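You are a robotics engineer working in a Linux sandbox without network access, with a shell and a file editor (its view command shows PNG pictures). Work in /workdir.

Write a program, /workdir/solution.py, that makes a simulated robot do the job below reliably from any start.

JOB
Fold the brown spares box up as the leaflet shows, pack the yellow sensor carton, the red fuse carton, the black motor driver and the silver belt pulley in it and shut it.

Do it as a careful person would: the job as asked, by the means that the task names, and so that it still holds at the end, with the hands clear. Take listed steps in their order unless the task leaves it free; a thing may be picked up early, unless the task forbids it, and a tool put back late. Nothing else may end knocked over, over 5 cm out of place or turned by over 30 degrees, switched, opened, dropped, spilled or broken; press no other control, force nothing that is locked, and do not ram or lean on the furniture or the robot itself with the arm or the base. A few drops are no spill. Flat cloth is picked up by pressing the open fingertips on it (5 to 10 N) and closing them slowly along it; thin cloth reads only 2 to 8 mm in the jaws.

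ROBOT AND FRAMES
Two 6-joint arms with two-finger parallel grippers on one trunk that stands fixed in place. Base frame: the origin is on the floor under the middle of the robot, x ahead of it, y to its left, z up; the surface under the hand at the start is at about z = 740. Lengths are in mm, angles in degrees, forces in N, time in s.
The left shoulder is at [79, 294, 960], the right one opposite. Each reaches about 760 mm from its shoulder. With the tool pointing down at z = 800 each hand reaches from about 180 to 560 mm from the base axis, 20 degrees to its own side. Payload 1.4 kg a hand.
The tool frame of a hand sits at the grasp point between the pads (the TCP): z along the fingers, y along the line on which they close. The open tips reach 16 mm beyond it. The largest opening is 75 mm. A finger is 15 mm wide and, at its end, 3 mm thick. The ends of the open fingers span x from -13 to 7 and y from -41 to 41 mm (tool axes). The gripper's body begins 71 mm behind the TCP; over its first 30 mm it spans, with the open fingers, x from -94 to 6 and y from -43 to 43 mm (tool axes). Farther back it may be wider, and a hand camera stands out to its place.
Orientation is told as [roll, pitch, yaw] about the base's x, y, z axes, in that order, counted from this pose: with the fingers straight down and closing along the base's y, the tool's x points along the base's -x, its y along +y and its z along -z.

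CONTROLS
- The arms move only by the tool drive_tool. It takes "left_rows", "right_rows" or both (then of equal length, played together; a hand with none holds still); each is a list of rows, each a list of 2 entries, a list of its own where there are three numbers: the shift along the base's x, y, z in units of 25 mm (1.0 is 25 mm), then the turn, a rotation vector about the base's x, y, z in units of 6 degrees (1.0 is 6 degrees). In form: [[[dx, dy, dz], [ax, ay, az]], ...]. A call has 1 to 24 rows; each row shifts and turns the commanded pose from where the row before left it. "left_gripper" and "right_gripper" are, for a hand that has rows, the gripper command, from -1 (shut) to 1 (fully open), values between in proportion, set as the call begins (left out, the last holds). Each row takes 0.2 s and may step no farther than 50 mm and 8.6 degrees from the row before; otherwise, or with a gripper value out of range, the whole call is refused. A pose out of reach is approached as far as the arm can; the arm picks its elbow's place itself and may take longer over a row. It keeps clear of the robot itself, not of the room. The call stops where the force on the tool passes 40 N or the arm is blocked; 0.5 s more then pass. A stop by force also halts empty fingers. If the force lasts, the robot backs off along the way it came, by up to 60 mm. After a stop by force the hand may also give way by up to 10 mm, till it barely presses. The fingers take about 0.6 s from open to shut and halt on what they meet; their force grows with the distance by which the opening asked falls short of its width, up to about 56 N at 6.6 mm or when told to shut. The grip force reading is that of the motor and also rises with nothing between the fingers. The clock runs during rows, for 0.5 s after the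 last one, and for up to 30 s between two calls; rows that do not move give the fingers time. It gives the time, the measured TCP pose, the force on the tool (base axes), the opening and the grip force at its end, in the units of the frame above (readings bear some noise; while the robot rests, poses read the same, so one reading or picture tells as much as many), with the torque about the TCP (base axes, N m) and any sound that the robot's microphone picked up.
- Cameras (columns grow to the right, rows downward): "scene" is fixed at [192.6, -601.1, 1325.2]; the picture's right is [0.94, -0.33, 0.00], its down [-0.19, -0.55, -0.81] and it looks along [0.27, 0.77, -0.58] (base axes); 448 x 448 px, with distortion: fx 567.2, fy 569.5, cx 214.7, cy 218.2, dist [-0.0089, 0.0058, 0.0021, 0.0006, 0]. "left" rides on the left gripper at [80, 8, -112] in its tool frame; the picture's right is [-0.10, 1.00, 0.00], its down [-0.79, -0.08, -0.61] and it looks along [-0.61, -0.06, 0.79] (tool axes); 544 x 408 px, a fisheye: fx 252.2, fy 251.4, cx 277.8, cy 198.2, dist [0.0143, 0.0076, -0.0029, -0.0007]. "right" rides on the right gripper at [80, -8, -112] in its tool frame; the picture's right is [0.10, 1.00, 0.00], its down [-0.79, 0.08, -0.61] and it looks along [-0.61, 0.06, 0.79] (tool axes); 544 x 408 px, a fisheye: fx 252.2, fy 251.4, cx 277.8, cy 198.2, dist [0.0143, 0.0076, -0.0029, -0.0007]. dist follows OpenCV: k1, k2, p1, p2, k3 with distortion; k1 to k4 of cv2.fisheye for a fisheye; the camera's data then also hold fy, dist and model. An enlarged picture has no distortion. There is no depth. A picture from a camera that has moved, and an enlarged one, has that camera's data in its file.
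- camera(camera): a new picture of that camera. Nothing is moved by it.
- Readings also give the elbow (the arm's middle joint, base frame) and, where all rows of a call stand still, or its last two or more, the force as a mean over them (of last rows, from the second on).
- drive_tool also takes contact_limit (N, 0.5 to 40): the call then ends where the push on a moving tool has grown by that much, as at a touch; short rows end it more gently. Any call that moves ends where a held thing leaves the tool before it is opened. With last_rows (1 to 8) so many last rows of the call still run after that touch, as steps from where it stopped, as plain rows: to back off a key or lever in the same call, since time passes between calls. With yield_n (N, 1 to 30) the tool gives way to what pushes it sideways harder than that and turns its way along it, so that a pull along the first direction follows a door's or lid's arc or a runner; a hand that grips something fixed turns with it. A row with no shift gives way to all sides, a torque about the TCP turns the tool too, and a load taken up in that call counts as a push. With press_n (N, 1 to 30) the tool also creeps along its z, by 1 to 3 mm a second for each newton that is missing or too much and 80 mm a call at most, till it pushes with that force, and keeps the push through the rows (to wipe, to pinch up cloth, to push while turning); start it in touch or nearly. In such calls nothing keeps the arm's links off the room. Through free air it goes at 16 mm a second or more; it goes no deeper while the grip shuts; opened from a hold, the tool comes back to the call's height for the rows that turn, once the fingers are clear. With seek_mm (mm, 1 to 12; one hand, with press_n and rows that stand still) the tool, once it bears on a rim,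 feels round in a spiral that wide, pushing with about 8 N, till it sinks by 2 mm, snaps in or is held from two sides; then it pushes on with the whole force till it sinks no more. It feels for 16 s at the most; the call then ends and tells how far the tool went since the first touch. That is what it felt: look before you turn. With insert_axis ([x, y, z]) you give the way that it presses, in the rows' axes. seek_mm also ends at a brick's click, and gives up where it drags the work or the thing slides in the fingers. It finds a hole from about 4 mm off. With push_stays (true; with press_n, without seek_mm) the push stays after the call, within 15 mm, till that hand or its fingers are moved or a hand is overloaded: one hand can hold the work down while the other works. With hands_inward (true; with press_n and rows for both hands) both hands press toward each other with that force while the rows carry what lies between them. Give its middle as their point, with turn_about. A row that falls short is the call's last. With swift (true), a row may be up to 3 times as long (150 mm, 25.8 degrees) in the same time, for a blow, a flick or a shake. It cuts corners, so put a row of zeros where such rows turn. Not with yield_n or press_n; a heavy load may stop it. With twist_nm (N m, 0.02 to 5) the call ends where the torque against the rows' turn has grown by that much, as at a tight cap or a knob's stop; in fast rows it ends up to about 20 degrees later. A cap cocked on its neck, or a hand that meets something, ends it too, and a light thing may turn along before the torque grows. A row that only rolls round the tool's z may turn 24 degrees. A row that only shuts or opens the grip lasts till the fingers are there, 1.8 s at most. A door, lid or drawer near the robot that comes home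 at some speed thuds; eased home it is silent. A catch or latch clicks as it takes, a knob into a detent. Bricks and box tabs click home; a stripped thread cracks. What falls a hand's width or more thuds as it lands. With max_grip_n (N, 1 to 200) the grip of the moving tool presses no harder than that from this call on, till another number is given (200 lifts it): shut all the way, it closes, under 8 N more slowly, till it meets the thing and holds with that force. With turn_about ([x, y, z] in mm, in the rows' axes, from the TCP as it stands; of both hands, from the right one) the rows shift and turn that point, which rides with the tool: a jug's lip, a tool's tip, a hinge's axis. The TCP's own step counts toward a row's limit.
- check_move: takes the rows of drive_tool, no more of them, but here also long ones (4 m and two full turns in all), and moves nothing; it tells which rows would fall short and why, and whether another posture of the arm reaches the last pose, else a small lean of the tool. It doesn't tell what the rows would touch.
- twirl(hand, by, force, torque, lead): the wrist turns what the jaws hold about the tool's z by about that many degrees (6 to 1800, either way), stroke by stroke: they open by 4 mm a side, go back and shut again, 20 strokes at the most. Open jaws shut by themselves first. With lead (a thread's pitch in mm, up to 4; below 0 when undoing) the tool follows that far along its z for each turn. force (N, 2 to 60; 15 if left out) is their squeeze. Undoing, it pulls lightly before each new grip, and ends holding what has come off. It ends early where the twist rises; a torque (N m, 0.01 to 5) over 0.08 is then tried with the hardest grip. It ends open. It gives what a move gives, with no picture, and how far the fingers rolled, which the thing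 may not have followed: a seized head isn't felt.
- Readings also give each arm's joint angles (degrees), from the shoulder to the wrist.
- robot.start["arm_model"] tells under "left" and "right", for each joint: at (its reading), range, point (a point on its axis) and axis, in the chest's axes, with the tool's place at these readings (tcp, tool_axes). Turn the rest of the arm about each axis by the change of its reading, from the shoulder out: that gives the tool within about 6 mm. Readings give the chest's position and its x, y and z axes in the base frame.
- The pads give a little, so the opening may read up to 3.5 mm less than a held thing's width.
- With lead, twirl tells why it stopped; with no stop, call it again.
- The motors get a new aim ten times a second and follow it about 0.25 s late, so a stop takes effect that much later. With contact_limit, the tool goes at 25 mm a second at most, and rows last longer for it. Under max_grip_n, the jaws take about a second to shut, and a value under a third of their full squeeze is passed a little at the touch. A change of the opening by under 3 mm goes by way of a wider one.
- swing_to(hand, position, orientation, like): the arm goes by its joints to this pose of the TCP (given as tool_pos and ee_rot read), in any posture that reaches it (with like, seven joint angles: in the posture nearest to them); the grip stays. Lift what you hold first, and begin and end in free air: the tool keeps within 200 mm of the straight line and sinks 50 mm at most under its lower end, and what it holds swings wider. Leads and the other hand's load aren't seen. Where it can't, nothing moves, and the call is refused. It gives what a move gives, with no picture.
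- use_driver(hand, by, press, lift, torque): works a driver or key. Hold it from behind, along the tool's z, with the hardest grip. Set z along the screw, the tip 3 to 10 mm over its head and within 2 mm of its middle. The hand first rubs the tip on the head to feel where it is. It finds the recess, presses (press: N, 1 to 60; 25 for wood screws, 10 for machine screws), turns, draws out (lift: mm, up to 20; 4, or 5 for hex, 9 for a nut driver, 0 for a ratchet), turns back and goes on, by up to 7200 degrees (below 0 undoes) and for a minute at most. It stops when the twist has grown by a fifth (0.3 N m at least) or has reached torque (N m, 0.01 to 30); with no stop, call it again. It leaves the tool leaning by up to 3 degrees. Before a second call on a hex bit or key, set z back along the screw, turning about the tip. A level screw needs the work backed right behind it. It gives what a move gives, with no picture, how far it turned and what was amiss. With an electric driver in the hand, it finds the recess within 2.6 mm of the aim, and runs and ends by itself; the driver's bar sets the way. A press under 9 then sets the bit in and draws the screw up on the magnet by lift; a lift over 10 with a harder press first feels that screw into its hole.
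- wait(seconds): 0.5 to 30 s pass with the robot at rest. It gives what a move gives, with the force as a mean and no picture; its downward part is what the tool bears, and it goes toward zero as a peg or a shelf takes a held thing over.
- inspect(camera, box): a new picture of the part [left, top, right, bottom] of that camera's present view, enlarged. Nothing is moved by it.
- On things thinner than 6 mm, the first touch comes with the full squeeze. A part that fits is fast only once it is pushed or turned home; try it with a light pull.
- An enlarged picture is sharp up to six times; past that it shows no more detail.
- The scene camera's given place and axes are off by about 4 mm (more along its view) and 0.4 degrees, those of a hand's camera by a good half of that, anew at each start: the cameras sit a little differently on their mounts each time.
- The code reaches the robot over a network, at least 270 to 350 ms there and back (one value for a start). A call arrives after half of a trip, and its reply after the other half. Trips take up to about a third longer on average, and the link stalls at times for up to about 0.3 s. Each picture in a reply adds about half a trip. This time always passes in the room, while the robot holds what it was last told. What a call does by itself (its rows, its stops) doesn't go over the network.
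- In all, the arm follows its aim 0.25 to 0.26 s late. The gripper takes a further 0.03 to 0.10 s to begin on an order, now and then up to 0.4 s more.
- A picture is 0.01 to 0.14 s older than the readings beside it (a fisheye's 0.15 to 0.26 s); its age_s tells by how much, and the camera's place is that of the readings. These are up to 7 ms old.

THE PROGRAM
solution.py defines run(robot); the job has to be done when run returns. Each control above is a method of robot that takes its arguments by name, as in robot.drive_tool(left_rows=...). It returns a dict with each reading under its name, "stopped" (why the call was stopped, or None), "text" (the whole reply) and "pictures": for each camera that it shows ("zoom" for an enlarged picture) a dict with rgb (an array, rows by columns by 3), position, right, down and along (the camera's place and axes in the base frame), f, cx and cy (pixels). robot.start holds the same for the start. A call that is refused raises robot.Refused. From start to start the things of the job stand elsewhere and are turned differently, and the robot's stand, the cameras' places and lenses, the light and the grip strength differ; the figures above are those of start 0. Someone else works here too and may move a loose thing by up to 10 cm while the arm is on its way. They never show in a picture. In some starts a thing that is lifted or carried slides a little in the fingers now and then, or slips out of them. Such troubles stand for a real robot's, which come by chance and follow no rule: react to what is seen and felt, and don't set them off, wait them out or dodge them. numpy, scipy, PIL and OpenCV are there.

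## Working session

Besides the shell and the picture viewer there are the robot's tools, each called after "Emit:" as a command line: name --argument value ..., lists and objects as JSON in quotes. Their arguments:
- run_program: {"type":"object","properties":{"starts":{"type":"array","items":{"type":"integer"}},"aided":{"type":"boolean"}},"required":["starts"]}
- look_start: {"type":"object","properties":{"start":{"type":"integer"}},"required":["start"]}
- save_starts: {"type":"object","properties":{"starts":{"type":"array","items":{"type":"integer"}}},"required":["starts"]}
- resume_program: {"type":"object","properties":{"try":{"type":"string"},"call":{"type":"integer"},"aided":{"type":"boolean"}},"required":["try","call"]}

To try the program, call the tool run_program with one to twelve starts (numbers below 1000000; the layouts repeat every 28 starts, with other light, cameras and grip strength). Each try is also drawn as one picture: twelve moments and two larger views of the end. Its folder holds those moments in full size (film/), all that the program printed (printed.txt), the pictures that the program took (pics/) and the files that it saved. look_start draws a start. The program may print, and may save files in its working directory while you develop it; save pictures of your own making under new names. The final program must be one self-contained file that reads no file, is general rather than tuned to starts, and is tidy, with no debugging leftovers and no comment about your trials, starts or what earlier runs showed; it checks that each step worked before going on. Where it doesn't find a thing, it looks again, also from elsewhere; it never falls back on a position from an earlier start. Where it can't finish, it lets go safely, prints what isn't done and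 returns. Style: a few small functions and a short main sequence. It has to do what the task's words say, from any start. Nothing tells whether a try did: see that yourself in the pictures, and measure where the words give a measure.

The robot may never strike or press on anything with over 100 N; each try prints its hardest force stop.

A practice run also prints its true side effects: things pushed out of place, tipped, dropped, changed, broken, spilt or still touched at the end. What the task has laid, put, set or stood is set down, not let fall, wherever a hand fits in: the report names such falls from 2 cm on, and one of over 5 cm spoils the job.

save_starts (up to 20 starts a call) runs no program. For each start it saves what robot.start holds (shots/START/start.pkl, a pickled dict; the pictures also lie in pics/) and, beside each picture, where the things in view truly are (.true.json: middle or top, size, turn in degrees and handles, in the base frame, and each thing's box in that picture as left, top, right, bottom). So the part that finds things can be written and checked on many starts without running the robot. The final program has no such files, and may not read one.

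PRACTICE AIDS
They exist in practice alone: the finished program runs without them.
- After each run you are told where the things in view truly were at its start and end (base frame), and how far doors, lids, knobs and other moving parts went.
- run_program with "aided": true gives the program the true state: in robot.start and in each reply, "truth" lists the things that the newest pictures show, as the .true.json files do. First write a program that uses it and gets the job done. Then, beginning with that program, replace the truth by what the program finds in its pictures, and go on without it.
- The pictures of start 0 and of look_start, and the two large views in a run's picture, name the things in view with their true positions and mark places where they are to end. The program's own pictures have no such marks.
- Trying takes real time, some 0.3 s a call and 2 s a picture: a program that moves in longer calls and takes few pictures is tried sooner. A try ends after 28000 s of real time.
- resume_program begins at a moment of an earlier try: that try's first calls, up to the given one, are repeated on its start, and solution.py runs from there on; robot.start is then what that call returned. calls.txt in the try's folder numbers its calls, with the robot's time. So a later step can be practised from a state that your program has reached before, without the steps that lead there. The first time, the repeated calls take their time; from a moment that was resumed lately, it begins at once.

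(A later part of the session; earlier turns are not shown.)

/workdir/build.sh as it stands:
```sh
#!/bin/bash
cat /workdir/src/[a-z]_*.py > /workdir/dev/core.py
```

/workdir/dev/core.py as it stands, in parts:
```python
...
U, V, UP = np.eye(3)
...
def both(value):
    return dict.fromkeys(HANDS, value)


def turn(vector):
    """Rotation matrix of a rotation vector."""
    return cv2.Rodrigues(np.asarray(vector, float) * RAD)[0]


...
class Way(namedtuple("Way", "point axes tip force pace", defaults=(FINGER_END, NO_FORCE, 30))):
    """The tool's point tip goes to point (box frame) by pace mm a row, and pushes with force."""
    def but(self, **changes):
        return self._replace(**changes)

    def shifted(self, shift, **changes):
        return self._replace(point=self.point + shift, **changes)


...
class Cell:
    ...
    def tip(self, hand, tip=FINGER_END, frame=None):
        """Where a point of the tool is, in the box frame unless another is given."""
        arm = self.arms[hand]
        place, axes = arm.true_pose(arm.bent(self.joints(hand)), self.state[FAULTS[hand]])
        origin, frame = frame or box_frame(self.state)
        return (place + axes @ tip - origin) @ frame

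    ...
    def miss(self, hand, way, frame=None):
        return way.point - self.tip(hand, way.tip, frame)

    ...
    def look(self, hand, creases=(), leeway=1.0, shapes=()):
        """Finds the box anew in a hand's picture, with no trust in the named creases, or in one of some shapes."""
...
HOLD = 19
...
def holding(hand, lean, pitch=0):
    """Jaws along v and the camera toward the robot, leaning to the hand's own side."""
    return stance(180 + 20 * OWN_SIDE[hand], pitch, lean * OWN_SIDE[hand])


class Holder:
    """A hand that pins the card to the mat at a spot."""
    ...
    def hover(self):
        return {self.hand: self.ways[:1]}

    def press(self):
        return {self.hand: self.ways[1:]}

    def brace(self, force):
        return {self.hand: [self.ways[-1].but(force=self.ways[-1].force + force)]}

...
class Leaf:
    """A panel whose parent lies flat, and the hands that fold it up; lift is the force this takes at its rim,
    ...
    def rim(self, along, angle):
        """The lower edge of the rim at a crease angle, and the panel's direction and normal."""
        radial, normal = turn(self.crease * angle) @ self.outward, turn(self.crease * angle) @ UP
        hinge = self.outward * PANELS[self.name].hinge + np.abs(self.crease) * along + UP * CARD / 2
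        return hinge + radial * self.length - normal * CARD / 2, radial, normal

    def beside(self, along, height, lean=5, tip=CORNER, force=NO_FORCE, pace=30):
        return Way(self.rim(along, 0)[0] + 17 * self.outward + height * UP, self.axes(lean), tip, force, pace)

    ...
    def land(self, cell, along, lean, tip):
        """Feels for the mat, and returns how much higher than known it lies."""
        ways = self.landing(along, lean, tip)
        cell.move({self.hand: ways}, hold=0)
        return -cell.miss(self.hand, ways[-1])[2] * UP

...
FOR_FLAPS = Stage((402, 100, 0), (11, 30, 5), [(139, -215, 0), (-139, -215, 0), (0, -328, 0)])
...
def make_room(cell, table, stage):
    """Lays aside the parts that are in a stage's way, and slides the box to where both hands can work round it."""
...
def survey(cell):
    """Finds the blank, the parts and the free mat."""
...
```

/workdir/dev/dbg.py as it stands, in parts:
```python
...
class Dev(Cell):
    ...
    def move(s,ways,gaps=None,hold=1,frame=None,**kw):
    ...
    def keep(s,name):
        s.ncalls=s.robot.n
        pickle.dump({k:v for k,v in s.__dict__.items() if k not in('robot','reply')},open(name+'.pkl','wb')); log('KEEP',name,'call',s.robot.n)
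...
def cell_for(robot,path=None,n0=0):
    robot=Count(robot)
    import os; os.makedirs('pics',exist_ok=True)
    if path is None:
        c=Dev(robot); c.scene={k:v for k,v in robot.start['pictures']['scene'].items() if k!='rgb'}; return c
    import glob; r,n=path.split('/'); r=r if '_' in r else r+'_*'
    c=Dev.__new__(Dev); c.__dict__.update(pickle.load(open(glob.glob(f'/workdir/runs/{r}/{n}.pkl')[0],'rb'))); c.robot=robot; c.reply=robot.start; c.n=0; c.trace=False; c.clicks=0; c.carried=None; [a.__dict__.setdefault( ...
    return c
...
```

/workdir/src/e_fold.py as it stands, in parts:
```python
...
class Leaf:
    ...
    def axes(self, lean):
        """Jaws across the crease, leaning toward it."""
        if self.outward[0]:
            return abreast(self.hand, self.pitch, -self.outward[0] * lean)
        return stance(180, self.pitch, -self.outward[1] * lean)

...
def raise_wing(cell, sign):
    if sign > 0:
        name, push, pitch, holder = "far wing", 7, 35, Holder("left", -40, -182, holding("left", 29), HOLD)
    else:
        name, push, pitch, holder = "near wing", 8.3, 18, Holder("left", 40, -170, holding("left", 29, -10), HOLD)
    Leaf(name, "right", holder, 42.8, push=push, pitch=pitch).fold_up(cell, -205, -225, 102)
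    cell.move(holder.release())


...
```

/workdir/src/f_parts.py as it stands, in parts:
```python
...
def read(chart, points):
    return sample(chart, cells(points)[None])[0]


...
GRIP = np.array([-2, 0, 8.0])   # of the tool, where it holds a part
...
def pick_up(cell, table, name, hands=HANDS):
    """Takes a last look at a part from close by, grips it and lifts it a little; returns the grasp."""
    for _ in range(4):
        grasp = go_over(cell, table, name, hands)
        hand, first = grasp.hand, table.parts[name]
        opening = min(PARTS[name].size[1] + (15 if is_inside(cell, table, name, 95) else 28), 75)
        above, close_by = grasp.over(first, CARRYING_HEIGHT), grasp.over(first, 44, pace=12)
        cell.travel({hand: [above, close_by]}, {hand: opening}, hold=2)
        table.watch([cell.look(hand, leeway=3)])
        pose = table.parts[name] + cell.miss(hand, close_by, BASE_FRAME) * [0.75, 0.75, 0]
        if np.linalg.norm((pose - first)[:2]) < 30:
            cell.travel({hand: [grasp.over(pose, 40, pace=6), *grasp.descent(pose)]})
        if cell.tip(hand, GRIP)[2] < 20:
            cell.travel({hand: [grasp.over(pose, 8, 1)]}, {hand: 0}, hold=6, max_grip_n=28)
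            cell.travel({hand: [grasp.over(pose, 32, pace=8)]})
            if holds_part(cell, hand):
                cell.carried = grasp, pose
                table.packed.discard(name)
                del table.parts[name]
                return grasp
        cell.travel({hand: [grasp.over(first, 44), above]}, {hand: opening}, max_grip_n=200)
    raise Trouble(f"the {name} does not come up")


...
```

Emit:
run_program --starts '[19,20,47,43]' --aided true

```text
start 19: the program ran to its end; ended at 1194 s after 769 calls; force stops 0; side effects: none; picture: runs/111_start19/film.png
truly, at the start (base frame, mm): brown spares box middle [416.0, 80.0, 741.0], turned 174.0 degrees; yellow sensor carton middle [625.0, 171.0, 750.0], turned 166.0 degrees; brown spares box inside top [415.0, 79.0, 743.0], turned 174.0 degrees; red fuse carton middle [631.0, 46.0, 750.0], turned -90.0 degrees; black motor driver middle [611.0, -39.0, 749.0], turned -137.0 degrees; silver belt pulley middle [569.0, -194.0, 750.0], turned 176.0 degrees; brown spares box right front ear middle [318.0, 194.0, 741.0], turned to -0.0 degrees (shut 90.0, open 0.0); brown spares box front wall middle [427.0, 182.0, 741.0], turned to -0.0 degrees (shut 90.0, open 0.0); brown spares box wall top middle [430.0, 211.0, 741.0], turned to -0.0 degrees (shut 90.0, open 0.0); brown spares box inner wall middle [433.0, 239.0, 741.0], turned to -0.0 degrees (shut 90.0, open 0.0); brown spares box right side middle [306.0, 92.0, 741.0], turned to -0.0 degrees (shut 90.0, open 0.0); brown spares box right lid wing middle [295.0, -110.0, 741.0], turned to 0.0 degrees (shut 90.0, open 0.0); brown spares box lid middle [394.0, -118.0, 741.0], turned to 0.0 degrees (shut 90.0, open 0.0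); brown spares box lid flap middle [384.0, -209.0, 741.0], turned to 0.0 degrees (shut 90.0, open 0.0); brown spares box right back ear middle [296.0, -9.0, 741.0], turned to 0.0 degrees (shut 90.0, open 0.0); brown spares box back wall middle [404.0, -21.0, 741.0], turned to -0.0 degrees (shut 90.0, open 0.0)
truly, at the end (base frame, mm): brown spares box middle [409.0, 59.0, 741.0], turned -179.0 degrees; brown spares box inside top [409.0, 57.0, 743.0], turned -179.0 degrees; brown spares box wall top middle [408.0, 133.0, 793.0], turned to 81.8 degrees (shut 90.0, open 0.0); brown spares box front wall middle [408.0, 136.0, 767.0], turned to 89.5 degrees (shut 90.0, open 0.0); brown spares box inner wall middle [408.0, 129.0, 768.0], turned to 97.3 degrees (shut 90.0, open 0.0); brown spares box back wall middle [410.0, -18.0, 767.0], turned to 87.9 degrees (shut 90.0, open 0.0); brown spares box lid flap middle [408.0, 124.0, 767.0], turned to 86.0 degrees (shut 90.0, open 0.0); brown spares box right back ear middle [355.0, -13.0, 767.0], turned to 92.8 degrees (shut 90.0, open 0.0); brown spares box lid middle [409.0, 52.0, 790.0], turned to 93.8 degrees (shut 90.0, open 0.0); brown spares box right lid wing middle [334.0, 54.0, 771.0], turned to 102.5 degrees (shut 90.0, open 0.0); brown spares box left lid wing middle [485.0, 56.0, 771.0], turned to 102.5 degrees (shut 90.0, open 0.0); brown spares box right side middle [325.0, 58.0, 767.0], turned to 90.3 degrees (shut 90.0, open 0.0); brown spares box left side middle [493.0, 60.0, 767.0], turned to 89.8 degrees (shut 90.0, open 0.0); yellow lead middle [460.0, -392.0, 743.0]; yellow lead middle [460.0, -432.0, 743.0]; yellow plug middle [617.0, -391.0, 746.0], turned -90.0 degrees
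truly, parts that move: brown spares box right front ear turns from 90 (shut) to 0 (open) degrees: -0 at the start, -69.7 to 145.7 on the way, 89.6 at the end; brown spares box front wall turns from 90 (shut) to 0 (open) degrees: -0 at the start, -1.5 to 90.6 on the way, 89.5 at the end; brown spares box wall top turns from 90 (shut) to 0 (open) degrees: -0 at the start, -0.3 to 98.2 on the way, 81.8 at the end; brown spares box inner wall turns from 90 (shut) to 0 (open) degrees: -0 at the start, -1.6 to 108.5 on the way, 97.3 at the end; brown spares box right side turns from 90 (shut) to 0 (open) degrees: -0 at the start, -0 to 158.4 on the way, 90.3 at the end; brown spares box right lid wing turns from 90 (shut) to 0 (open) degrees: 0 at the start, 0 to 172 on the way, 102.5 at the end; brown spares box lid turns from 90 (shut) to 0 (open) degrees: 0 at the start, -0.4 to 93.8 on the way, 93.8 at the end; brown spares box lid flap turns from 90 (shut) to 0 (open) degrees: 0 at the start, 0 to 172 on the way, 86 at the end

start 20: the program ran to its end; ended at 1266 s after 828 calls; force stops 2, the hardest at 40 N; side effects: none; picture: runs/111_start20/film.png
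truly, at the start (base frame, mm): brown spares box middle [365.0, 19.0, 741.0], turned 153.0 degrees; yellow sensor carton middle [574.0, 256.0, 750.0], turned 117.0 degrees; brown spares box inside top [364.0, 18.0, 743.0], turned 153.0 degrees; red fuse carton middle [563.0, 110.0, 750.0], turned -57.0 degrees; black motor driver middle [573.0, -118.0, 749.0], turned 139.0 degrees; silver belt pulley middle [440.0, -230.0, 750.0], turned -51.0 degrees; brown spares box left lid wing middle [361.0, -206.0, 741.0], turned to 0.0 degrees (shut 90.0, open 0.0); brown spares box left back ear middle [416.0, -121.0, 741.0], turned to 0.0 degrees (shut 90.0, open 0.0); brown spares box lid middle [274.0, -158.0, 741.0], turned to 0.0 degrees (shut 90.0, open 0.0); brown spares box back wall middle [318.0, -72.0, 741.0], turned to -0.0 degrees (shut 90.0, open 0.0); brown spares box right front ear middle [314.0, 161.0, 741.0], turned to -0.0 degrees (shut 90.0, open 0.0); brown spares box lid flap middle [232.0, -240.0, 741.0], turned to 0.0 degrees (shut 90.0, open 0.0); brown spares box right side middle [267.0, 70.0, 741.0], turned to -0.0 degrees (shut 90.0, open 0.0); brown spares box left side middle [463.0, -31.0, 741.0], turned to -0.0 degrees (shut 90.0, open 0.0); brown spares box right lid wing middle [184.0, -115.0, 741.0], turned to 0.0 degrees (shut 90.0, open 0.0); brown spares box front wall middle [412.0, 110.0, 741.0], turned to -0.0 degrees (shut 90.0, open 0.0)
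truly, at the end (base frame, mm): brown spares box middle [402.0, 55.0, 741.0], turned 179.0 degrees; brown spares box wall top middle [403.0, 128.0, 793.0], turned to 78.4 degrees (shut 90.0, open 0.0); brown spares box front wall middle [403.0, 132.0, 767.0], turned to 89.6 degrees (shut 90.0, open 0.0); brown spares box inner wall middle [403.0, 125.0, 769.0], turned to 100.7 degrees (shut 90.0, open 0.0); brown spares box back wall middle [401.0, -23.0, 767.0], turned to 88.2 degrees (shut 90.0, open 0.0); brown spares box lid flap middle [403.0, 120.0, 768.0], turned to 86.6 degrees (shut 90.0, open 0.0); brown spares box right back ear middle [345.0, -15.0, 767.0], turned to 94.6 degrees (shut 90.0, open 0.0); brown spares box lid middle [402.0, 48.0, 791.0], turned to 93.3 degrees (shut 90.0, open 0.0); brown spares box left lid wing middle [477.0, 50.0, 772.0], turned to 102.4 degrees (shut 90.0, open 0.0); brown spares box right lid wing middle [326.0, 52.0, 772.0], turned to 102.5 degrees (shut 90.0, open 0.0); brown spares box right side middle [318.0, 56.0, 767.0], turned to 89.8 degrees (shut 90.0, open 0.0); brown spares box left side middle [486.0, 54.0, 767.0], turned to 89.8 degrees (shut 90.0, open 0.0); leaflet middle [746.0, 15.0, 873.0], turned -84.0 degrees; yellow lead middle [410.0, -442.0, 743.0]; yellow plug middle [567.0, -441.0, 746.0], turned -90.0 degrees; yellow lead middle [410.0, -482.0, 743.0]
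truly, parts that move: brown spares box left lid wing turns from 90 (shut) to 0 (open) degrees: 0 at the start, 0 to 172 on the way, 102.4 at the end; brown spares box left back ear turns from 90 (shut) to 0 (open) degrees: 0 at the start, -15.9 to 172.1 on the way, 94.6 at the end; brown spares box lid turns from 90 (shut) to 0 (open) degrees: 0 at the start, -0.4 to 93.3 on the way, 93.3 at the end; brown spares box back wall turns from 90 (shut) to 0 (open) degrees: -0 at the start, -1 to 90.7 on the way, 88.2 at the end; brown spares box right front ear turns from 90 (shut) to 0 (open) degrees: -0 at the start, -24.7 to 145 on the way, 89.6 at the end; brown spares box lid flap turns from 90 (shut) to 0 (open) degrees: 0 at the start, 0 to 172 on the way, 86.6 at the end; brown spares box right side turns from 90 (shut) to 0 (open) degrees: -0 at the start, -0 to 145.4 on the way, 89.8 at the end; brown spares box left side turns from 90 (shut) to 0 (open) degrees: -0 at the start, -0 to 142.1 on the way, 89.8 at the end

start 47: the program ran to its end; ended at 1146 s after 713 calls; force stops 0; side effects: none; picture: runs/111_start47/film.png
truly, at the start (base frame, mm): brown spares box middle [415.0, 81.0, 741.0], turned 174.0 degrees; yellow sensor carton middle [625.0, 171.0, 750.0], turned 166.0 degrees; brown spares box inside top [415.0, 79.0, 743.0], turned 174.0 degrees; red fuse carton middle [631.0, 46.0, 750.0], turned -90.0 degrees; black motor driver middle [611.0, -39.0, 749.0], turned -137.0 degrees; silver belt pulley middle [569.0, -193.0, 750.0], turned 176.0 degrees; brown spares box right side middle [306.0, 93.0, 741.0], turned to -0.0 degrees (shut 90.0, open 0.0); brown spares box right front ear middle [318.0, 194.0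, 741.0], turned to -0.0 degrees (shut 90.0, open 0.0); brown spares box right back ear middle [296.0, -9.0, 741.0], turned to 0.0 degrees (shut 90.0, open 0.0); brown spares box front wall middle [427.0, 182.0, 741.0], turned to -0.0 degrees (shut 90.0, open 0.0); brown spares box right lid wing middle [295.0, -110.0, 741.0], turned to 0.0 degrees (shut 90.0, open 0.0); brown spares box wall top middle [430.0, 211.0, 741.0], turned to -0.0 degrees (shut 90.0, open 0.0); brown spares box back wall middle [404.0, -21.0, 741.0], turned to -0.0 degrees (shut 90.0, open 0.0); brown spares box inner wall middle [433.0, 239.0, 741.0], turned to -0.0 degrees (shut 90.0, open 0.0); brown spares box lid middle [394.0, -117.0, 741.0], turned to 0.0 degrees (shut 90.0, open 0.0); brown spares box lid flap middle [384.0, -209.0, 741.0], turned to 0.0 degrees (shut 90.0, open 0.0)
truly, at the end (base frame, mm): brown spares box middle [409.0, 58.0, 741.0], turned 180.0 degrees; brown spares box wall top middle [409.0, 132.0, 793.0], turned to 81.0 degrees (shut 90.0, open 0.0); brown spares box front wall middle [409.0, 135.0, 767.0], turned to 89.5 degrees (shut 90.0, open 0.0); brown spares box inner wall middle [409.0, 128.0, 768.0], turned to 98.1 degrees (shut 90.0, open 0.0); brown spares box back wall middle [408.0, -19.0, 767.0], turned to 87.9 degrees (shut 90.0, open 0.0); brown spares box lid flap middle [409.0, 123.0, 765.0], turned to 85.1 degrees (shut 90.0, open 0.0); brown spares box right back ear middle [353.0, -13.0, 767.0], turned to 92.4 degrees (shut 90.0, open 0.0); brown spares box lid middle [409.0, 51.0, 789.0], turned to 94.7 degrees (shut 90.0, open 0.0); brown spares box right lid wing middle [333.0, 54.0, 770.0], turned to 102.5 degrees (shut 90.0,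 open 0.0); brown spares box right side middle [325.0, 59.0, 767.0], turned to 90.2 degrees (shut 90.0, open 0.0); brown spares box left side middle [493.0, 57.0, 767.0], turned to 89.8 degrees (shut 90.0, open 0.0); yellow lead middle [460.0, -392.0, 743.0]; yellow lead middle [460.0, -432.0, 743.0]; yellow plug middle [617.0, -391.0, 746.0], turned -90.0 degrees; yellow lead middle [460.0, -472.0, 743.0]; yellow plug middle [617.0, -431.0, 746.0], turned -90.0 degrees
truly, parts that move: brown spares box right side turns from 90 (shut) to 0 (open) degrees: -0 at the start, -0 to 159.2 on the way, 90.2 at the end; brown spares box right front ear turns from 90 (shut) to 0 (open) degrees: -0 at the start, -72.7 to 145.7 on the way, 89.6 at the end; brown spares box right back ear turns from 90 (shut) to 0 (open) degrees: 0 at the start, -72.6 to 172.1 on the way, 92.4 at the end; brown spares box front wall turns from 90 (shut) to 0 (open) degrees: -0 at the start, -1.7 to 90.6 on the way, 89.5 at the end; brown spares box right lid wing turns from 90 (shut) to 0 (open) degrees: 0 at the start, 0 to 172 on the way, 102.5 at the end; brown spares box wall top turns from 90 (shut) to 0 (open) degrees: -0 at the start, -0.3 to 97.6 on the way, 81 at the end; brown spares box back wall turns from 90 (shut) to 0 (open) degrees: -0 at the start, -1.1 to 90.7 on the way, 87.9 at the end; brown spares box inner wall turns from 90 (shut) to 0 (open) degrees: -0 at the start, -1.6 to 107.4 on the way, 98.1 at the end

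start 43: the program ran to its end; ended at 1160 s after 760 calls; force stops 0; side effects: none; picture: runs/111_start43/film.png
truly, at the start (base frame, mm): brown spares box middle [276.0, 29.0, 741.0], turned -167.0 degrees; yellow sensor carton middle [488.0, 224.0, 750.0], turned 98.0 degrees; brown spares box inside top [277.0, 27.0, 743.0], turned -167.0 degrees; red fuse carton middle [456.0, 78.0, 750.0], turned -116.0 degrees; black motor driver middle [519.0, -281.0, 749.0], turned 147.0 degrees; silver belt pulley middle [534.0, -77.0, 750.0], turned -51.0 degrees; yellow plug middle [203.0, -441.0, 746.0], turned -90.0 degrees; yellow plug middle [203.0, -481.0, 746.0], turned -90.0 degrees; yellow plug middle [203.0, -521.0, 746.0], turned -90.0 degrees; yellow lead middle [360.0, -442.0, 743.0]; yellow lead middle [360.0, -482.0, 743.0]; brown spares box front wall middle [253.0, 129.0, 741.0], turned to -0.0 degrees (shut 90.0, open 0.0); yellow plug middle [203.0, -561.0, 746.0], turned -90.0 degrees; brown spares box wall top middle [246.0, 157.0, 741.0], turned to -0.0 degrees (shut 90.0, open 0.0); yellow lead middle [360.0, -522.0, 743.0]; brown spares box left front ear middle [359.0, 154.0, 741.0], turned to -0.0 degrees (shut 90.0, open 0.0)
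truly, at the end (base frame, mm): brown spares box middle [389.0, 52.0, 741.0], turned -180.0 degrees; brown spares box wall top middle [388.0, 126.0, 793.0], turned to 81.8 degrees (shut 90.0, open 0.0); brown spares box front wall middle [388.0, 129.0, 767.0], turned to 89.5 degrees (shut 90.0, open 0.0); brown spares box back wall middle [389.0, -25.0, 767.0], turned to 87.8 degrees (shut 90.0, open 0.0); brown spares box inner wall middle [388.0, 122.0, 768.0], turned to 97.3 degrees (shut 90.0, open 0.0); brown spares box lid flap middle [388.0, 118.0, 767.0], turned to 85.7 degrees (shut 90.0, open 0.0); brown spares box right back ear middle [333.0, -20.0, 767.0], turned to 91.5 degrees (shut 90.0, open 0.0); brown spares box lid middle [389.0, 46.0, 790.0], turned to 94.1 degrees (shut 90.0, open 0.0); brown spares box left lid wing middle [464.0, 49.0, 771.0], turned to 102.5 degrees (shut 90.0, open 0.0); brown spares box right lid wing middle [313.0, 48.0, 771.0], turned to 102.4 degrees (shut 90.0, open 0.0); brown spares box right side middle [304.0, 52.0, 767.0], turned to 89.7 degrees (shut 90.0, open 0.0); brown spares box left side middle [473.0, 53.0, 767.0], turned to 89.7 degrees (shut 90.0, open 0.0); leaflet middle [687.0, 62.0, 873.0], turned -93.0 degrees; yellow lead middle [360.0, -442.0, 743.0]; yellow plug middle [517.0, -441.0, 746.0], turned -90.0 degrees; yellow lead middle [360.0, -482.0, 743.0]
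truly, parts that move: brown spares box front wall turns from 90 (shut) to 0 (open) degrees: -0 at the start, -1.1 to 90.5 on the way, 89.5 at the end; brown spares box wall top turns from 90 (shut) to 0 (open) degrees: -0 at the start, -0.3 to 97.9 on the way, 81.8 at the end; brown spares box left front ear turns from 90 (shut) to 0 (open) degrees: -0 at the start, -75.2 to 146.6 on the way, 89.6 at the end; brown spares box inner wall turns from 90 (shut) to 0 (open) degrees: -0 at the start, -2.1 to 112.5 on the way, 97.3 at the end; brown spares box left side turns from 90 (shut) to 0 (open) degrees: -0 at the start, -0 to 160 on the way, 89.7 at the end; brown spares box right front ear turns from 90 (shut) to 0 (open) degrees: -0 at the start, -73.6 to 145.2 on the way, 90 at the end; brown spares box lid turns from 90 (shut) to 0 (open) degrees: 0 at the start, -0.3 to 94.1 on the way, 94.1 at the end; brown spares box back wall turns from 90 (shut) to 0 (open) degrees: -0 at the start, -1.3 to 90.7 on the way, 87.8 at the end
```

```bash
cd /workdir; for d in runs/111*; do echo == $d; grep -A1 "OBSTACLE\|PRINT\|GAVE\|SHORT\|blocked\|left tool" $d/log.txt | grep -v "^--" | sed -E 's/ (yel|red|bla|sil)\([^)]*\)//g' | cut -c1-150; grep "r(-113,-205" $d/log.txt; done
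```

```text
== runs/111_start19
OBSTACLE other arm
t657 r(113,-205,25)e(6,2,-4) b1.0 FG=30
PRINT Trouble: the red fuse carton does not come up
t937 l(626,39,85)e(-1,0,-1) g64 
t535 r(-113,-205,26)e(39,12,2) b0.5 
t553 r(-113,-205,26)e(42,12,1) b0.5 (405,101,742,2,0)
t571 r(-113,-205,25)e(42,11,2) b0.4 (405,103,742,2,0) NG=2
t588 r(-113,-205,25)e(-1,-6,0) b0.9 NG=42
== runs/111_start20
SHORT call 66 ['stopped in row 9 (left hand): the force on the tool passed its limit at 40 N (the readings are from after the stop); the commanded pos
    left q0 (23,43,98,36,81,-68) q (18,33,115,31,80,-73) pos (387,206,761) F (-3,1,1)
PRINT Trouble: stopped in row 9 (left hand): the force on the tool passed its limit at 40 N (the readings are from after the stop); the commanded pose
t102 l(379,207,20)e(0,0,0) (368,47,742,-14,0)
[left tool]
t543 r(-66,-46,27)e(-1,4,0) g7.5 NBE=143 NS=86
[left tool]
t552 r(-51,-74,28)e(2,-1,-1) g7 NBE=88 NS=82
SHORT call 520 ['stopped in row 12 (right hand): the force on the tool passed its limit at 40 N (the readings are from after the stop); the commanded 
    left q0 (42,48,98,10,77,64) q (42,47,98,9,77,64) pos (371,-79,760) F (0,2,4)
PRINT Trouble: stopped in row 12 (right hand): the force on the tool passed its limit at 40 N (the readings are from after the stop); the commanded po
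t792 l(363,-74,16)e(0,-2,1) 
t707 r(-113,-205,27)e(42,10,-1) b0.5 NG=9
== runs/111_start43
[left tool]
t592 l(0,66,21)e(-1,-2,3) g25 b1.3 IW=52
t655 r(-113,-205,28)e(49,13,4) b0.4 NG=5
t673 r(-113,-205,27)e(1,-3,2) b0.9 NG=50
== runs/111_start47
[left tool]
t510 l(0,66,21)e(-1,-2,-1) g25 b0.8 IW=54 FFE=90 NFE=90
t576 r(-113,-205,25)e(82,25,12) b0.0 
t594 r(-113,-205,25)e(-4,-6,-3) b0.9 NG=35
```

```bash
cd /workdir && d=runs/111_start20; grep -B4 -A5 "SHORT" $d/log.txt | cut -c1-620; d=runs/111_start19; grep -B32 -A32 "PRINT" $d/log.txt | cut -c1-110
```

```text
 L13 l 231 (357,17,-27)
 L14 r 202 (358,19,-27)
  W bla(562,-119,132)
t97 l(431,161,3)e(-5,0,0) b0.9 r(273,-258,3)e(-4,-1,0) b0.9 
SHORT call 66 ['stopped in row 9 (left hand): the force on the tool passed its limit at 40 N (the readings are from after the stop); the commanded pose is now the measured one']
    left q0 (23,43,98,36,81,-68) q (18,33,115,31,80,-73) pos (387,206,761) F (-3,1,1)
    right q0 (17,13,148,15,81,-74) q (16,25,129,24,80,-75) pos (348,-235,761) F (3,1,1)
   rows left (418,161,732)(23,46,98,36,80,-69) (418,161,730)(23,47,98,36,80,-69) (411,176,742)(22,44,101,37,81,-69) (395,193,741)(21,43,103,39,82,-70) (384,204,742)(20,41,107,37,82,-71) (374,213,743)(19,39,111,36,82,-72) (363,222,744)(18,37,114,35,82,-73) (353,230,745)(17,35,118,33,81,-74) (342,237,745)(16,33,121,32,81,-75)
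   rows right (263,-251,749)(17,16,149,14,80,-74) (263,-251,748)(17,16,149,14,80,-74) (299,-245,753)(16,18,144,14,80,-76) (329,-241,756)(15,19,140,12,81,-77) (341,-239,756)(15,21,137,13,80,-77) (353,-237,755)(15,23,134,14,80,-77) (366,-233,754)(15,25,131,15,80,-78) (378,-230,754)(15,27,128,17,80,-78) (389,-225,753)(15,29,124,18,80,-77) (401,-221,752)(15,32,121,20,80,-77) (412,-214,751)(16,34,117,21,80,-76) (424,-208,750)(16,36,113,23,79,-76) (435,-202,749)(16,38,109,25,79,-76) (447,-196,748)(17,40,105,27,79,-75)
TROUBLE stopped in row 9 (left hand): the force on the tool passed its limit at 40 N (the readings are from after the stop); the commanded pose is now the measured one []
--
t780 r(113,-205,26)e(5,-1,-2) b1.0 FG=32
t784 r(139,-205,75)e(-2,-1,-8) l(-40,-182,3)e(-6,1,3) b0.9 FG=12
 L69 r 136 (404,93,0) FG=10
t786 
SHORT call 520 ['stopped in row 12 (right hand): the force on the tool passed its limit at 40 N (the readings are from after the stop); the commanded pose is now the measured one']
    left q0 (42,48,98,10,77,64) q (42,47,98,9,77,64) pos (371,-79,760) F (0,2,4)
    right q0 (16,51,68,45,58,-74) q (13,68,51,61,54,-76) pos (533,-130,761) F (2,0,1)
   rows right (553,-103,846)(16,49,67,45,58,-73) (544,-111,819)(15,55,62,51,56,-74) (539,-119,805)(14,60,55,59,55,-75) (533,-127,790)(13,66,47,66,54,-76) (533,-127,790)(13,66,47,66,54,-76) (531,-127,774)(13,67,49,64,54,-76) (531,-127,765)(13,68,50,63,54,-76) (531,-127,761)(13,68,50,62,54,-76) (531,-127,757)(13,69,50,61,54,-76) (531,-127,754)(13,69,50,61,54,-76) (531,-127,750)(13,69,50,60,54,-76) (521,-134,733)(13,71,51,61,55,-76) (521,-134,733)(13,71,51,61,55,-76)
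TROUBLE stopped in row 12 (right hand): the force on the tool passed its limit at 40 N (the readings are from after the stop); the commanded pose is now the measured one []
PRINT Trouble: stopped in row 12 (right hand): the force on the tool passed its limit at 40 N (the readings are from after the stop); the commanded pose is now the measured one
t837 l(622,36,88)e(5,-3,15) r(310,-320,130)e(1,-1,1) 
 L74 l 169 (394,43,0)
  W bla(608,-44,42) red(626,34,90)
t845 l(626,34,44)e(-1,-1,5) g64 
 L75 l 133 (392,43,-1)
  W red(625,31,90)
t849 l(625,32,8)e(1,0,13) g64 b1.4 
t851 l(626,34,88)e(-1,0,-7) g64 
t864 l(625,31,88)e(6,-3,13) r(310,-320,130)e(0,-2,1) 
 L76 l 170 (394,41,0)
  W red(626,34,90)
t873 l(626,34,44)e(-1,0,2) g64 
 L77 l 130 (393,41,-1)
  W
t877 l(627,34,8)e(-3,-2,13) g64 b1.4 
t879 l(626,34,88)e(2,-1,-6) g64 
t892 l(626,34,88)e(4,-1,9) r(310,-320,130)e(-2,-2,1) 
 L78 l 173 (394,40,-1)
  W red(627,32,89)
t902 l(627,32,44)e(0,0,-2) g64 
 L79 l 128 (394,40,-1)
  W
t906 l(626,34,8)e(-1,-3,14) g64 b1.4 
t908 l(627,32,88)e(0,0,-7) g64 
t921 l(626,34,88)e(7,-2,11) r(310,-320,130)e(-2,-2,1) 
 L80 l 171 (394,40,0)
  W red(628,32,89)
t930 l(628,32,44)e(-1,0,1) g64 
 L81 l 130 (393,40,-1)
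  W
t933 l(628,32,8)e(0,-2,13) g64 b1.4 
t935 l(628,32,88)e(0,-1,-7) g64 
PRINT Trouble: the red fuse carton does not come up
t937 l(626,39,85)e(-1,0,-1) g64 
t939 r(305,-322,146)e(0,0,0) 
t940 
t943 l(626,39,117)e(-2,1,-14) 
t945 r(305,-322,176)e(1,1,0) 
t950 l(310,320,130)e(2,-1,-4) 
t951 r(310,-320,130)e(-1,1,-2) 
t956 
 L82 l 350 (393,43,0)
 L83 r 351 (394,45,-1)
t961 l(0,155,115)e(-3,-1,-4) r(0,-155,115)e(2,1,0) 
 L84 l 176 (394,45,0)
 L85 r 231 (393,45,0)
  W bla(603,-48,45) red(624,35,86)
t975 l(624,35,88)e(7,-2,13) r(310,-320,130)e(1,0,-1) 
 L86 l 175 (394,41,-1)
  W bla(607,-48,41) red(627,32,88)
t983 l(627,32,44)e(-2,1,-2) g64 
 L87 l 130 (392,42,-1)
  W
t987 l(628,31,8)e(-6,3,11) g64 b1.3 
t990 l(628,31,8)e(0,-1,10) g40 b2.0  red(633,42,750,-89,1)
t992 l(628,31,32)e(-5,1,-14) g40  red(628,44,750,-89,1)
t997 l(427,17,88)e(-4,2,-8) g40  red(430,27,814,-9,22)
 L88 l 167 (391,43,-1)
t1002 l(426,17,7)e(3,0,16) g35 b1.7 (405,52,741,0,0) yel(429,78,753,-179,0) red(438,26,753,0,0)
t1003 l(426,17,23)e(1,1,0) g35 b0.9  red(436,27,754,0,1)
t1005 
t1007 l(426,17,88)e(1,0,-6) g45 
t1009 
 L89 l 184 (398,43,-1)
  W sil(552,-200,-3) yel(426,69,-1) red(430,18,-1)
```

```bash
cd /workdir && grep -h "r(-12[0-9],0,[23][0-9])\|l(12[0-9],0,[23][0-9])\|r(113,-205" runs/109*/log.txt runs/111*/log.txt | sed -E 's/^t[0-9]+ //; s/ [NF][FB]E=-?[0-9]+//g' | sort | tr '\n' '|'; python3 - <<'E'
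p='src/e_fold.py'; s=open(p).read()
s=s.replace('name, push, pitch, holder = "far wing", 7, 35','name, lift, pitch, holder = "far wing", 4, 35').replace('name, push, pitch, holder = "near wing", 8.3, 18','name, lift, pitch, holder = "near wing", 2.4, 18').replace('42.8, push=push, pitch=pitch)','42.8, lift, 7, pitch)')
open(p,'w').write(s)
p='src/f_parts.py'; s=open(p).read()
s=s.replace("if cell.tip(hand, GRIP)[2] < 20:","if cell.tip(hand, GRIP)[2] < 20 + opening / 2 * abs(close_by.axes[2, 1]):")
open(p,'w').write(s)
E
./build.sh; cat > solution.py <<'E'
import sys; sys.path.insert(0,'/workdir/dev')
from dbg import *
def run(robot):
    c=cell_for(robot); t=survey(c); make_room(c,t,FOR_FLAPS); c.keep('w'); raise_wing(c,-1)
E
```

```text
l(124,0,31)e(-79,4,-26) b0.1 FS=11|l(124,0,31)e(-84,3,-30) b0.1 FS=11|l(124,0,32)e(-83,2,-29) b0.1 FS=11|l(124,0,32)e(-83,6,-29) b0.0 FS=11|l(124,0,33)e(-81,4,-28) b0.1 FS=10|l(124,0,33)e(-85,3,-31) b0.0 FS=11|l(124,0,34)e(5,2,-2) b0.9 FS=34|r(-124,0,30)e(64,10,9) b0.1 NS=10|r(-124,0,31)e(62,9,6) b0.1 NS=10|r(-124,0,31)e(64,12,8) b0.1 NS=9|r(-124,0,31)e(66,13,10) b0.1 NS=8|r(-124,0,31)e(68,17,15) b0.0 NS=8|r(-124,0,31)e(69,16,13) b0.0 NS=9|r(-124,0,31)e(70,15,13) b0.0 NS=9|r(113,-205,25)e(3,2,1) b0.9 FG=38|r(113,-205,25)e(6,2,-4) b1.0 FG=30|r(113,-205,25)e(7,0,-5) b1.0 FG=28|r(113,-205,26)e(-3,2,1) b0.9 FG=55|r(113,-205,26)e(4,0,-1) b0.9 FG=36|r(113,-205,26)e(5,-1,-2) b1.0 FG=32|r(113,-205,27)e(4,-1,-3) b0.9 FG=32|r(113,-205,28)e(1,-4,-1) b0.9 FG=37|
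```

Emit:
run_program --starts '[19,47,75]' --aided true

```text
start 19: the program ran to its end; ended at 155 s after 113 calls; force stops 0; side effects: none; picture: runs/112_start19/film.png
truly, at the start (base frame, mm): brown spares box middle [416.0, 80.0, 741.0], turned 174.0 degrees; yellow sensor carton middle [625.0, 171.0, 750.0], turned 166.0 degrees; brown spares box inside top [415.0, 79.0, 743.0], turned 174.0 degrees; red fuse carton middle [631.0, 46.0, 750.0], turned -90.0 degrees; black motor driver middle [611.0, -39.0, 749.0], turned -137.0 degrees; silver belt pulley middle [569.0, -194.0, 750.0], turned 176.0 degrees; brown spares box right front ear middle [318.0, 194.0, 741.0], turned to -0.0 degrees (shut 90.0, open 0.0); brown spares box front wall middle [427.0, 182.0, 741.0], turned to -0.0 degrees (shut 90.0, open 0.0); brown spares box wall top middle [430.0, 211.0, 741.0], turned to -0.0 degrees (shut 90.0, open 0.0); brown spares box inner wall middle [433.0, 239.0, 741.0], turned to -0.0 degrees (shut 90.0, open 0.0); brown spares box right side middle [306.0, 92.0, 741.0], turned to -0.0 degrees (shut 90.0, open 0.0); brown spares box right lid wing middle [295.0, -110.0, 741.0], turned to 0.0 degrees (shut 90.0, open 0.0); brown spares box lid middle [394.0, -118.0, 741.0], turned to 0.0 degrees (shut 90.0, open 0.0); brown spares box lid flap middle [384.0, -209.0, 741.0], turned to 0.0 degrees (shut 90.0, open 0.0); brown spares box right back ear middle [296.0, -9.0, 741.0], turned to 0.0 degrees (shut 90.0, open 0.0); brown spares box back wall middle [404.0, -21.0, 741.0], turned to -0.0 degrees (shut 90.0, open 0.0)
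truly, at the end (base frame, mm): brown spares box middle [404.0, 100.0, 742.0], turned 180.0 degrees; yellow sensor carton middle [625.0, 171.0, 750.0], turned 166.0 degrees; brown spares box inside top [404.0, 99.0, 743.0], turned 180.0 degrees; red fuse carton middle [631.0, 46.0, 750.0], turned -90.0 degrees; black motor driver middle [611.0, -39.0, 749.0], turned -137.0 degrees; silver belt pulley middle [569.0, -194.0, 750.0], turned 176.0 degrees; brown spares box right lid wing middle [327.0, -102.0, 761.0], turned to 102.2 degrees (shut 90.0, open 0.0); brown spares box inner wall middle [405.0, 260.0, 741.0], turned to 0.1 degrees (shut 90.0, open 0.0); brown spares box wall top middle [405.0, 232.0, 742.0], turned to -0.1 degrees (shut 90.0, open 0.0); brown spares box front wall middle [404.0, 203.0, 742.0], turned to 0.0 degrees (shut 90.0, open 0.0); brown spares box right back ear middle [294.0, -1.0, 742.0], turned to -0.0 degrees (shut 90.0, open 0.0); brown spares box lid middle [403.0, -99.0, 741.0], turned to 0.1 degrees (shut 90.0, open 0.0); brown spares box right front ear middle [295.0, 204.0, 742.0], turned to 0.0 degrees (shut 90.0, open 0.0); brown spares box left front ear middle [514.0, 202.0, 742.0], turned to 0.0 degrees (shut 90.0, open 0.0); brown spares box lid flap middle [402.0, -191.0, 742.0], turned to 0.4 degrees (shut 90.0, open 0.0); brown spares box back wall middle [403.0, -2.0, 742.0], turned to -0.1 degrees (shut 90.0, open 0.0)
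truly, parts that move: brown spares box right front ear turns from 90 (shut) to 0 (open) degrees: -0 at the start, -0 to -0 on the way, 0 at the end; brown spares box front wall turns from 90 (shut) to 0 (open) degrees: -0 at the start, -0 to -0 on the way, 0 at the end; brown spares box wall top turns from 90 (shut) to 0 (open) degrees: -0 at the start, -0.1 to -0 on the way, -0.1 at the end; brown spares box inner wall turns from 90 (shut) to 0 (open) degrees: -0 at the start, -0 to 0.1 on the way, 0.1 at the end; brown spares box right side turns from 90 (shut) to 0 (open) degrees: -0 at the start, -0 to 0.2 on the way, 0.2 at the end; brown spares box right lid wing turns from 90 (shut) to 0 (open) degrees: 0 at the start, 0 to 172 on the way, 102.2 at the end; brown spares box lid turns from 90 (shut) to 0 (open) degrees: 0 at the start, 0 to 0.1 on the way, 0.1 at the end; brown spares box lid flap turns from 90 (shut) to 0 (open) degrees: 0 at the start, 0 to 0.4 on the way, 0.4 at the end

start 47: the program crashed; ended at 149 s after 100 calls; force stops 0; side effects: spares box lid is still touched; picture: runs/112_start47/film.png
truly, at the start (base frame, mm): brown spares box middle [415.0, 81.0, 741.0], turned 174.0 degrees; yellow sensor carton middle [625.0, 171.0, 750.0], turned 166.0 degrees; brown spares box inside top [415.0, 79.0, 743.0], turned 174.0 degrees; red fuse carton middle [631.0, 46.0, 750.0], turned -90.0 degrees; black motor driver middle [611.0, -39.0, 749.0], turned -137.0 degrees; silver belt pulley middle [569.0, -193.0, 750.0], turned 176.0 degrees; brown spares box right side middle [306.0, 93.0, 741.0], turned to -0.0 degrees (shut 90.0, open 0.0); brown spares box right front ear middle [318.0, 194.0, 741.0],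 turned to -0.0 degrees (shut 90.0, open 0.0); brown spares box right back ear middle [296.0, -9.0, 741.0], turned to 0.0 degrees (shut 90.0, open 0.0); brown spares box front wall middle [427.0, 182.0, 741.0], turned to -0.0 degrees (shut 90.0, open 0.0); brown spares box right lid wing middle [295.0, -110.0, 741.0], turned to 0.0 degrees (shut 90.0, open 0.0); brown spares box wall top middle [430.0, 211.0, 741.0], turned to -0.0 degrees (shut 90.0, open 0.0); brown spares box back wall middle [404.0, -21.0, 741.0], turned to -0.0 degrees (shut 90.0, open 0.0); brown spares box inner wall middle [433.0, 239.0, 741.0], turned to -0.0 degrees (shut 90.0, open 0.0); brown spares box lid middle [394.0, -117.0, 741.0], turned to 0.0 degrees (shut 90.0, open 0.0); brown spares box lid flap middle [384.0, -209.0, 741.0], turned to 0.0 degrees (shut 90.0, open 0.0)
truly, at the end (base frame, mm): brown spares box middle [407.0, 111.0, 742.0], turned 179.0 degrees; yellow sensor carton middle [625.0, 171.0, 750.0], turned 166.0 degrees; brown spares box inside top [407.0, 109.0, 743.0], turned 179.0 degrees; red fuse carton middle [631.0, 46.0, 750.0], turned -90.0 degrees; black motor driver middle [611.0, -39.0, 749.0], turned -137.0 degrees; silver belt pulley middle [569.0, -193.0, 750.0], turned 176.0 degrees; brown spares box lid middle [405.0, -88.0, 741.0], turned to 0.1 degrees (shut 90.0, open 0.0); brown spares box left lid wing middle [504.0, -93.0, 742.0], turned to 0.5 degrees (shut 90.0, open 0.0); brown spares box back wall middle [406.0, 9.0, 741.0], turned to -0.1 degrees (shut 90.0, open 0.0); brown spares box left back ear middle [516.0, 8.0, 742.0], turned to 0.0 degrees (shut 90.0, open 0.0); brown spares box right lid wing middle [306.0, -91.0, 742.0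], turned to 0.3 degrees (shut 90.0, open 0.0); brown spares box lid flap middle [404.0, -181.0, 742.0], turned to 0.3 degrees (shut 90.0, open 0.0); brown spares box right back ear middle [297.0, 10.0, 742.0], turned to -0.0 degrees (shut 90.0, open 0.0); brown spares box left side middle [517.0, 110.0, 742.0], turned to 0.0 degrees (shut 90.0, open 0.0); brown spares box right side middle [298.0, 112.0, 742.0], turned to 0.0 degrees (shut 90.0, open 0.0); brown spares box front wall middle [408.0, 213.0, 742.0], turned to 0.0 degrees (shut 90.0, open 0.0)
truly, parts that move: brown spares box right side turns from 90 (shut) to 0 (open) degrees: -0 at the start, -0 to -0 on the way, 0 at the end; brown spares box right front ear turns from 90 (shut) to 0 (open) degrees: -0 at the start, -0 to -0 on the way, 0 at the end; brown spares box right back ear turns from 90 (shut) to 0 (open) degrees: 0 at the start, 0 to 0 on the way, -0 at the end; brown spares box front wall turns from 90 (shut) to 0 (open) degrees: -0 at the start, -0 to -0 on the way, 0 at the end; brown spares box right lid wing turns from 90 (shut) to 0 (open) degrees: 0 at the start, 0 to 0.5 on the way, 0.3 at the end; brown spares box wall top turns from 90 (shut) to 0 (open) degrees: -0 at the start, -0.1 to -0 on the way, -0.1 at the end; brown spares box back wall turns from 90 (shut) to 0 (open) degrees: -0 at the start, -0.1 to -0 on the way, -0.1 at the end; brown spares box inner wall turns from 90 (shut) to 0 (open) degrees: -0 at the start, -0 to 0.1 on the way, 0.1 at the end
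Traceback (most recent call last):
  File "solution.py", line 4, in run
    c=cell_for(robot); t=survey(c); make_room(c,t,FOR_FLAPS); c.keep('w'); raise_wing(c,-1)
                                                                           ~~~~~~~~~~^^^^^^
  File "/workdir/dev/core.py", line 1137, in raise_wing
    Leaf(name, "right", holder, 42.8, lift, 7, pitch).fold_up(cell, -205, -225, 102)
    ~~~~~~~~~~~~~~~~~~~~~~~~~~~~~~~~~~~~~~~~~~~~~~~~~~~~~~~~~^^^^^^^^^^^^^^^^^^^^^^^
  File "/workdir/dev/core.py", line 942, in fold_up
    raise Trouble(f"the {self.name} does not come up")
core.Trouble: the near wing does not come up

start 75: the program ran to its end; ended at 172 s after 125 calls; force stops 0; side effects: none; picture: runs/112_start75/film.png
truly, at the start (base frame, mm): brown spares box middle [416.0, 80.0, 741.0], turned 174.0 degrees; yellow sensor carton middle [625.0, 171.0, 750.0], turned 166.0 degrees; brown spares box inside top [415.0, 79.0, 743.0], turned 174.0 degrees; red fuse carton middle [631.0, 46.0, 750.0], turned -90.0 degrees; black motor driver middle [611.0, -39.0, 749.0], turned -137.0 degrees; silver belt pulley middle [569.0, -194.0, 750.0], turned 176.0 degrees; brown spares box right side middle [306.0, 92.0, 741.0], turned to -0.0 degrees (shut 90.0, open 0.0); brown spares box right front ear middle [318.0, 194.0, 741.0], turned to -0.0 degrees (shut 90.0, open 0.0); brown spares box front wall middle [427.0, 182.0, 741.0], turned to -0.0 degrees (shut 90.0, open 0.0); brown spares box right back ear middle [296.0, -9.0, 741.0], turned to 0.0 degrees (shut 90.0, open 0.0); brown spares box wall top middle [430.0, 211.0, 741.0], turned to -0.0 degrees (shut 90.0, open 0.0); brown spares box right lid wing middle [295.0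, -110.0, 741.0], turned to 0.0 degrees (shut 90.0, open 0.0); brown spares box inner wall middle [433.0, 239.0, 741.0], turned to -0.0 degrees (shut 90.0, open 0.0); brown spares box back wall middle [404.0, -21.0, 741.0], turned to -0.0 degrees (shut 90.0, open 0.0); brown spares box lid middle [394.0, -118.0, 741.0], turned to 0.0 degrees (shut 90.0, open 0.0); brown spares box lid flap middle [384.0, -209.0, 741.0], turned to 0.0 degrees (shut 90.0, open 0.0)
truly, at the end (base frame, mm): brown spares box middle [399.0, 98.0, 742.0], turned -179.0 degrees; yellow sensor carton middle [625.0, 171.0, 750.0], turned 166.0 degrees; brown spares box inside top [399.0, 96.0, 743.0], turned -179.0 degrees; red fuse carton middle [631.0, 46.0, 750.0], turned -90.0 degrees; black motor driver middle [611.0, -39.0, 749.0], turned -137.0 degrees; silver belt pulley middle [569.0, -194.0, 750.0], turned 176.0 degrees; brown spares box right lid wing middle [327.0, -106.0, 761.0], turned to 102.2 degrees (shut 90.0, open 0.0); brown spares box inner wall middle [397.0, 258.0, 742.0], turned to 0.1 degrees (shut 90.0, open 0.0); brown spares box wall top middle [397.0, 229.0, 742.0], turned to -0.1 degrees (shut 90.0, open 0.0); brown spares box front wall middle [398.0, 200.0, 742.0], turned to 0.0 degrees (shut 90.0, open 0.0); brown spares box right back ear middle [292.0, -6.0, 742.0], turned to -0.0 degrees (shut 90.0, open 0.0); brown spares box lid middle [403.0, -101.0, 741.0], turned to 0.1 degrees (shut 90.0, open 0.0); brown spares box left front ear middle [507.0, 202.0, 742.0], turned to 0.0 degrees (shut 90.0, open 0.0); brown spares box right front ear middle [288.0, 199.0, 742.0], turned to -0.0 degrees (shut 90.0, open 0.0); brown spares box lid flap middle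 [404.0, -194.0, 742.0], turned to 0.3 degrees (shut 90.0, open 0.0); brown spares box back wall middle [401.0, -4.0, 742.0], turned to -0.1 degrees (shut 90.0, open 0.0)
truly, parts that move: brown spares box right side turns from 90 (shut) to 0 (open) degrees: -0 at the start, -0 to 0.2 on the way, 0.2 at the end; brown spares box right front ear turns from 90 (shut) to 0 (open) degrees: -0 at the start, -0 to -0 on the way, -0 at the end; brown spares box front wall turns from 90 (shut) to 0 (open) degrees: -0 at the start, -0 to -0 on the way, 0 at the end; brown spares box right back ear turns from 90 (shut) to 0 (open) degrees: 0 at the start, 0 to 0 on the way, -0 at the end; brown spares box wall top turns from 90 (shut) to 0 (open) degrees: -0 at the start, -0.1 to -0 on the way, -0.1 at the end; brown spares box right lid wing turns from 90 (shut) to 0 (open) degrees: 0 at the start, 0 to 172 on the way, 102.2 at the end; brown spares box inner wall turns from 90 (shut) to 0 (open) degrees: -0 at the start, -0 to 0.1 on the way, 0.1 at the end; brown spares box back wall turns from 90 (shut) to 0 (open) degrees: -0 at the start, -0.1 to -0 on the way, -0.1 at the end
```

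```bash
cd /workdir; for d in runs/112*; do echo == $d; grep "KEEP\|r(-113,-205" $d/log.txt; done
```

```text
== runs/112_start19
KEEP w call 22
t51 r(-113,-205,26)e(38,9,-3) b0.4 NG=6
t97 r(-113,-205,26)e(1,-5,-2) b0.9 NG=48
== runs/112_start47
KEEP w call 22
t54 r(-113,-205,25)e(43,7,-1) b0.3 (406,101,742,-2,0)
t72 r(-113,-205,25)e(46,9,-2) b0.3 (406,104,742,-1,0)
t91 r(-113,-205,26)e(42,9,-2) b0.2 
t109 r(-113,-205,25)e(46,7,-2) b0.3 (407,108,742,-1,0)
t127 r(-113,-205,26)e(43,8,-1) b0.3 
t146 r(-113,-205,26)e(43,8,-1) b0.4 (407,111,742,-1,0)
== runs/112_start75
KEEP w call 22
t51 r(-113,-205,25)e(43,7,-2) b0.3 (403,101,742,-1,0)
t68 r(-113,-205,25)e(-1,-3,-5) b0.9 NG=32
t115 r(-113,-205,26)e(2,-3,-3) b0.9 NG=50
```

```bash
cd /workdir && cat > dev/prytest.py <<'E'
from dbg import *
def trial(c,leaf,along,lean,push=7,top=8):
    s=leaf; rim=s.rim(along,0)[0]
    raised=s.land(c,along,lean,s.nail)
    spot=Way(rim+raised+7*s.outward,s.axes(lean),s.nail,pace=5)
    c.move({s.hand:[s.beside(along,12,lean,s.nail)]+[spot.shifted(9*UP)]*2+[spot.shifted(-UP,pace=4),spot.but(force=-4*UP)]})
    line=(s.holder.spot-rim)*[1,1,0]; inward=line/-(line@s.outward)
    ways=[Way(rim+raised-UP,s.axes(lean),s.nail,push*inward-down*UP,10) for down in (3,3,3,2)]
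    c.move({s.hand:ways,**s.holder.brace(-0.8*push*inward)}); e0=-c.miss(s.hand,ways[0]); ways=[]
    for angle in range(0,top+1,4):
        r,_,n=s.rim(along,angle); ways.append(Way(r+raised,s.axes(lean),s.nail,turn(s.crease*angle)@inward*push+s.lift*min(angle/13,1)*n))
    c.move({s.hand:ways},hold=2); e=-c.miss(s.hand,ways[-1]); z=c.tip(s.hand,s.nail)[2]-raised[2]
    c.move({s.hand:[s.beside(along,25),s.beside(along,60)],**s.holder.brace(0)})
    return 'over' if e0@s.outward<-10 else 'slip' if e@s.outward<-10 else 'OK%.0f'%z
E
cat > solution.py <<'E'
import sys; sys.path.insert(0,'/workdir/dev')
from prytest import *
def run(robot):
    c=cell_for(robot,'112_start47/w'); holder=Holder("left", 40, -170, holding("left", 29, -10), HOLD)
    leaf=Leaf('near wing','right',holder,42.8,4,7,18)
    c.move({'right':[leaf.beside(-205,75)],**holder.hover()},both(0)); c.look('left',leeway=3); c.move(holder.press())
    for pitch in 18,27,8:
        leaf.pitch=pitch; out=[]
        for k,lean in enumerate((6,-3,2,10,14,19)):
            if k%3==0: c.look('right',leeway=6)
            try: out.append('%d:%s'%(lean,trial(c,leaf,-205,lean)))
            except Trouble as e: out.append('%d:%s'%(lean,e))
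        print(pitch,*out)
E
```

```text
(no output)
```

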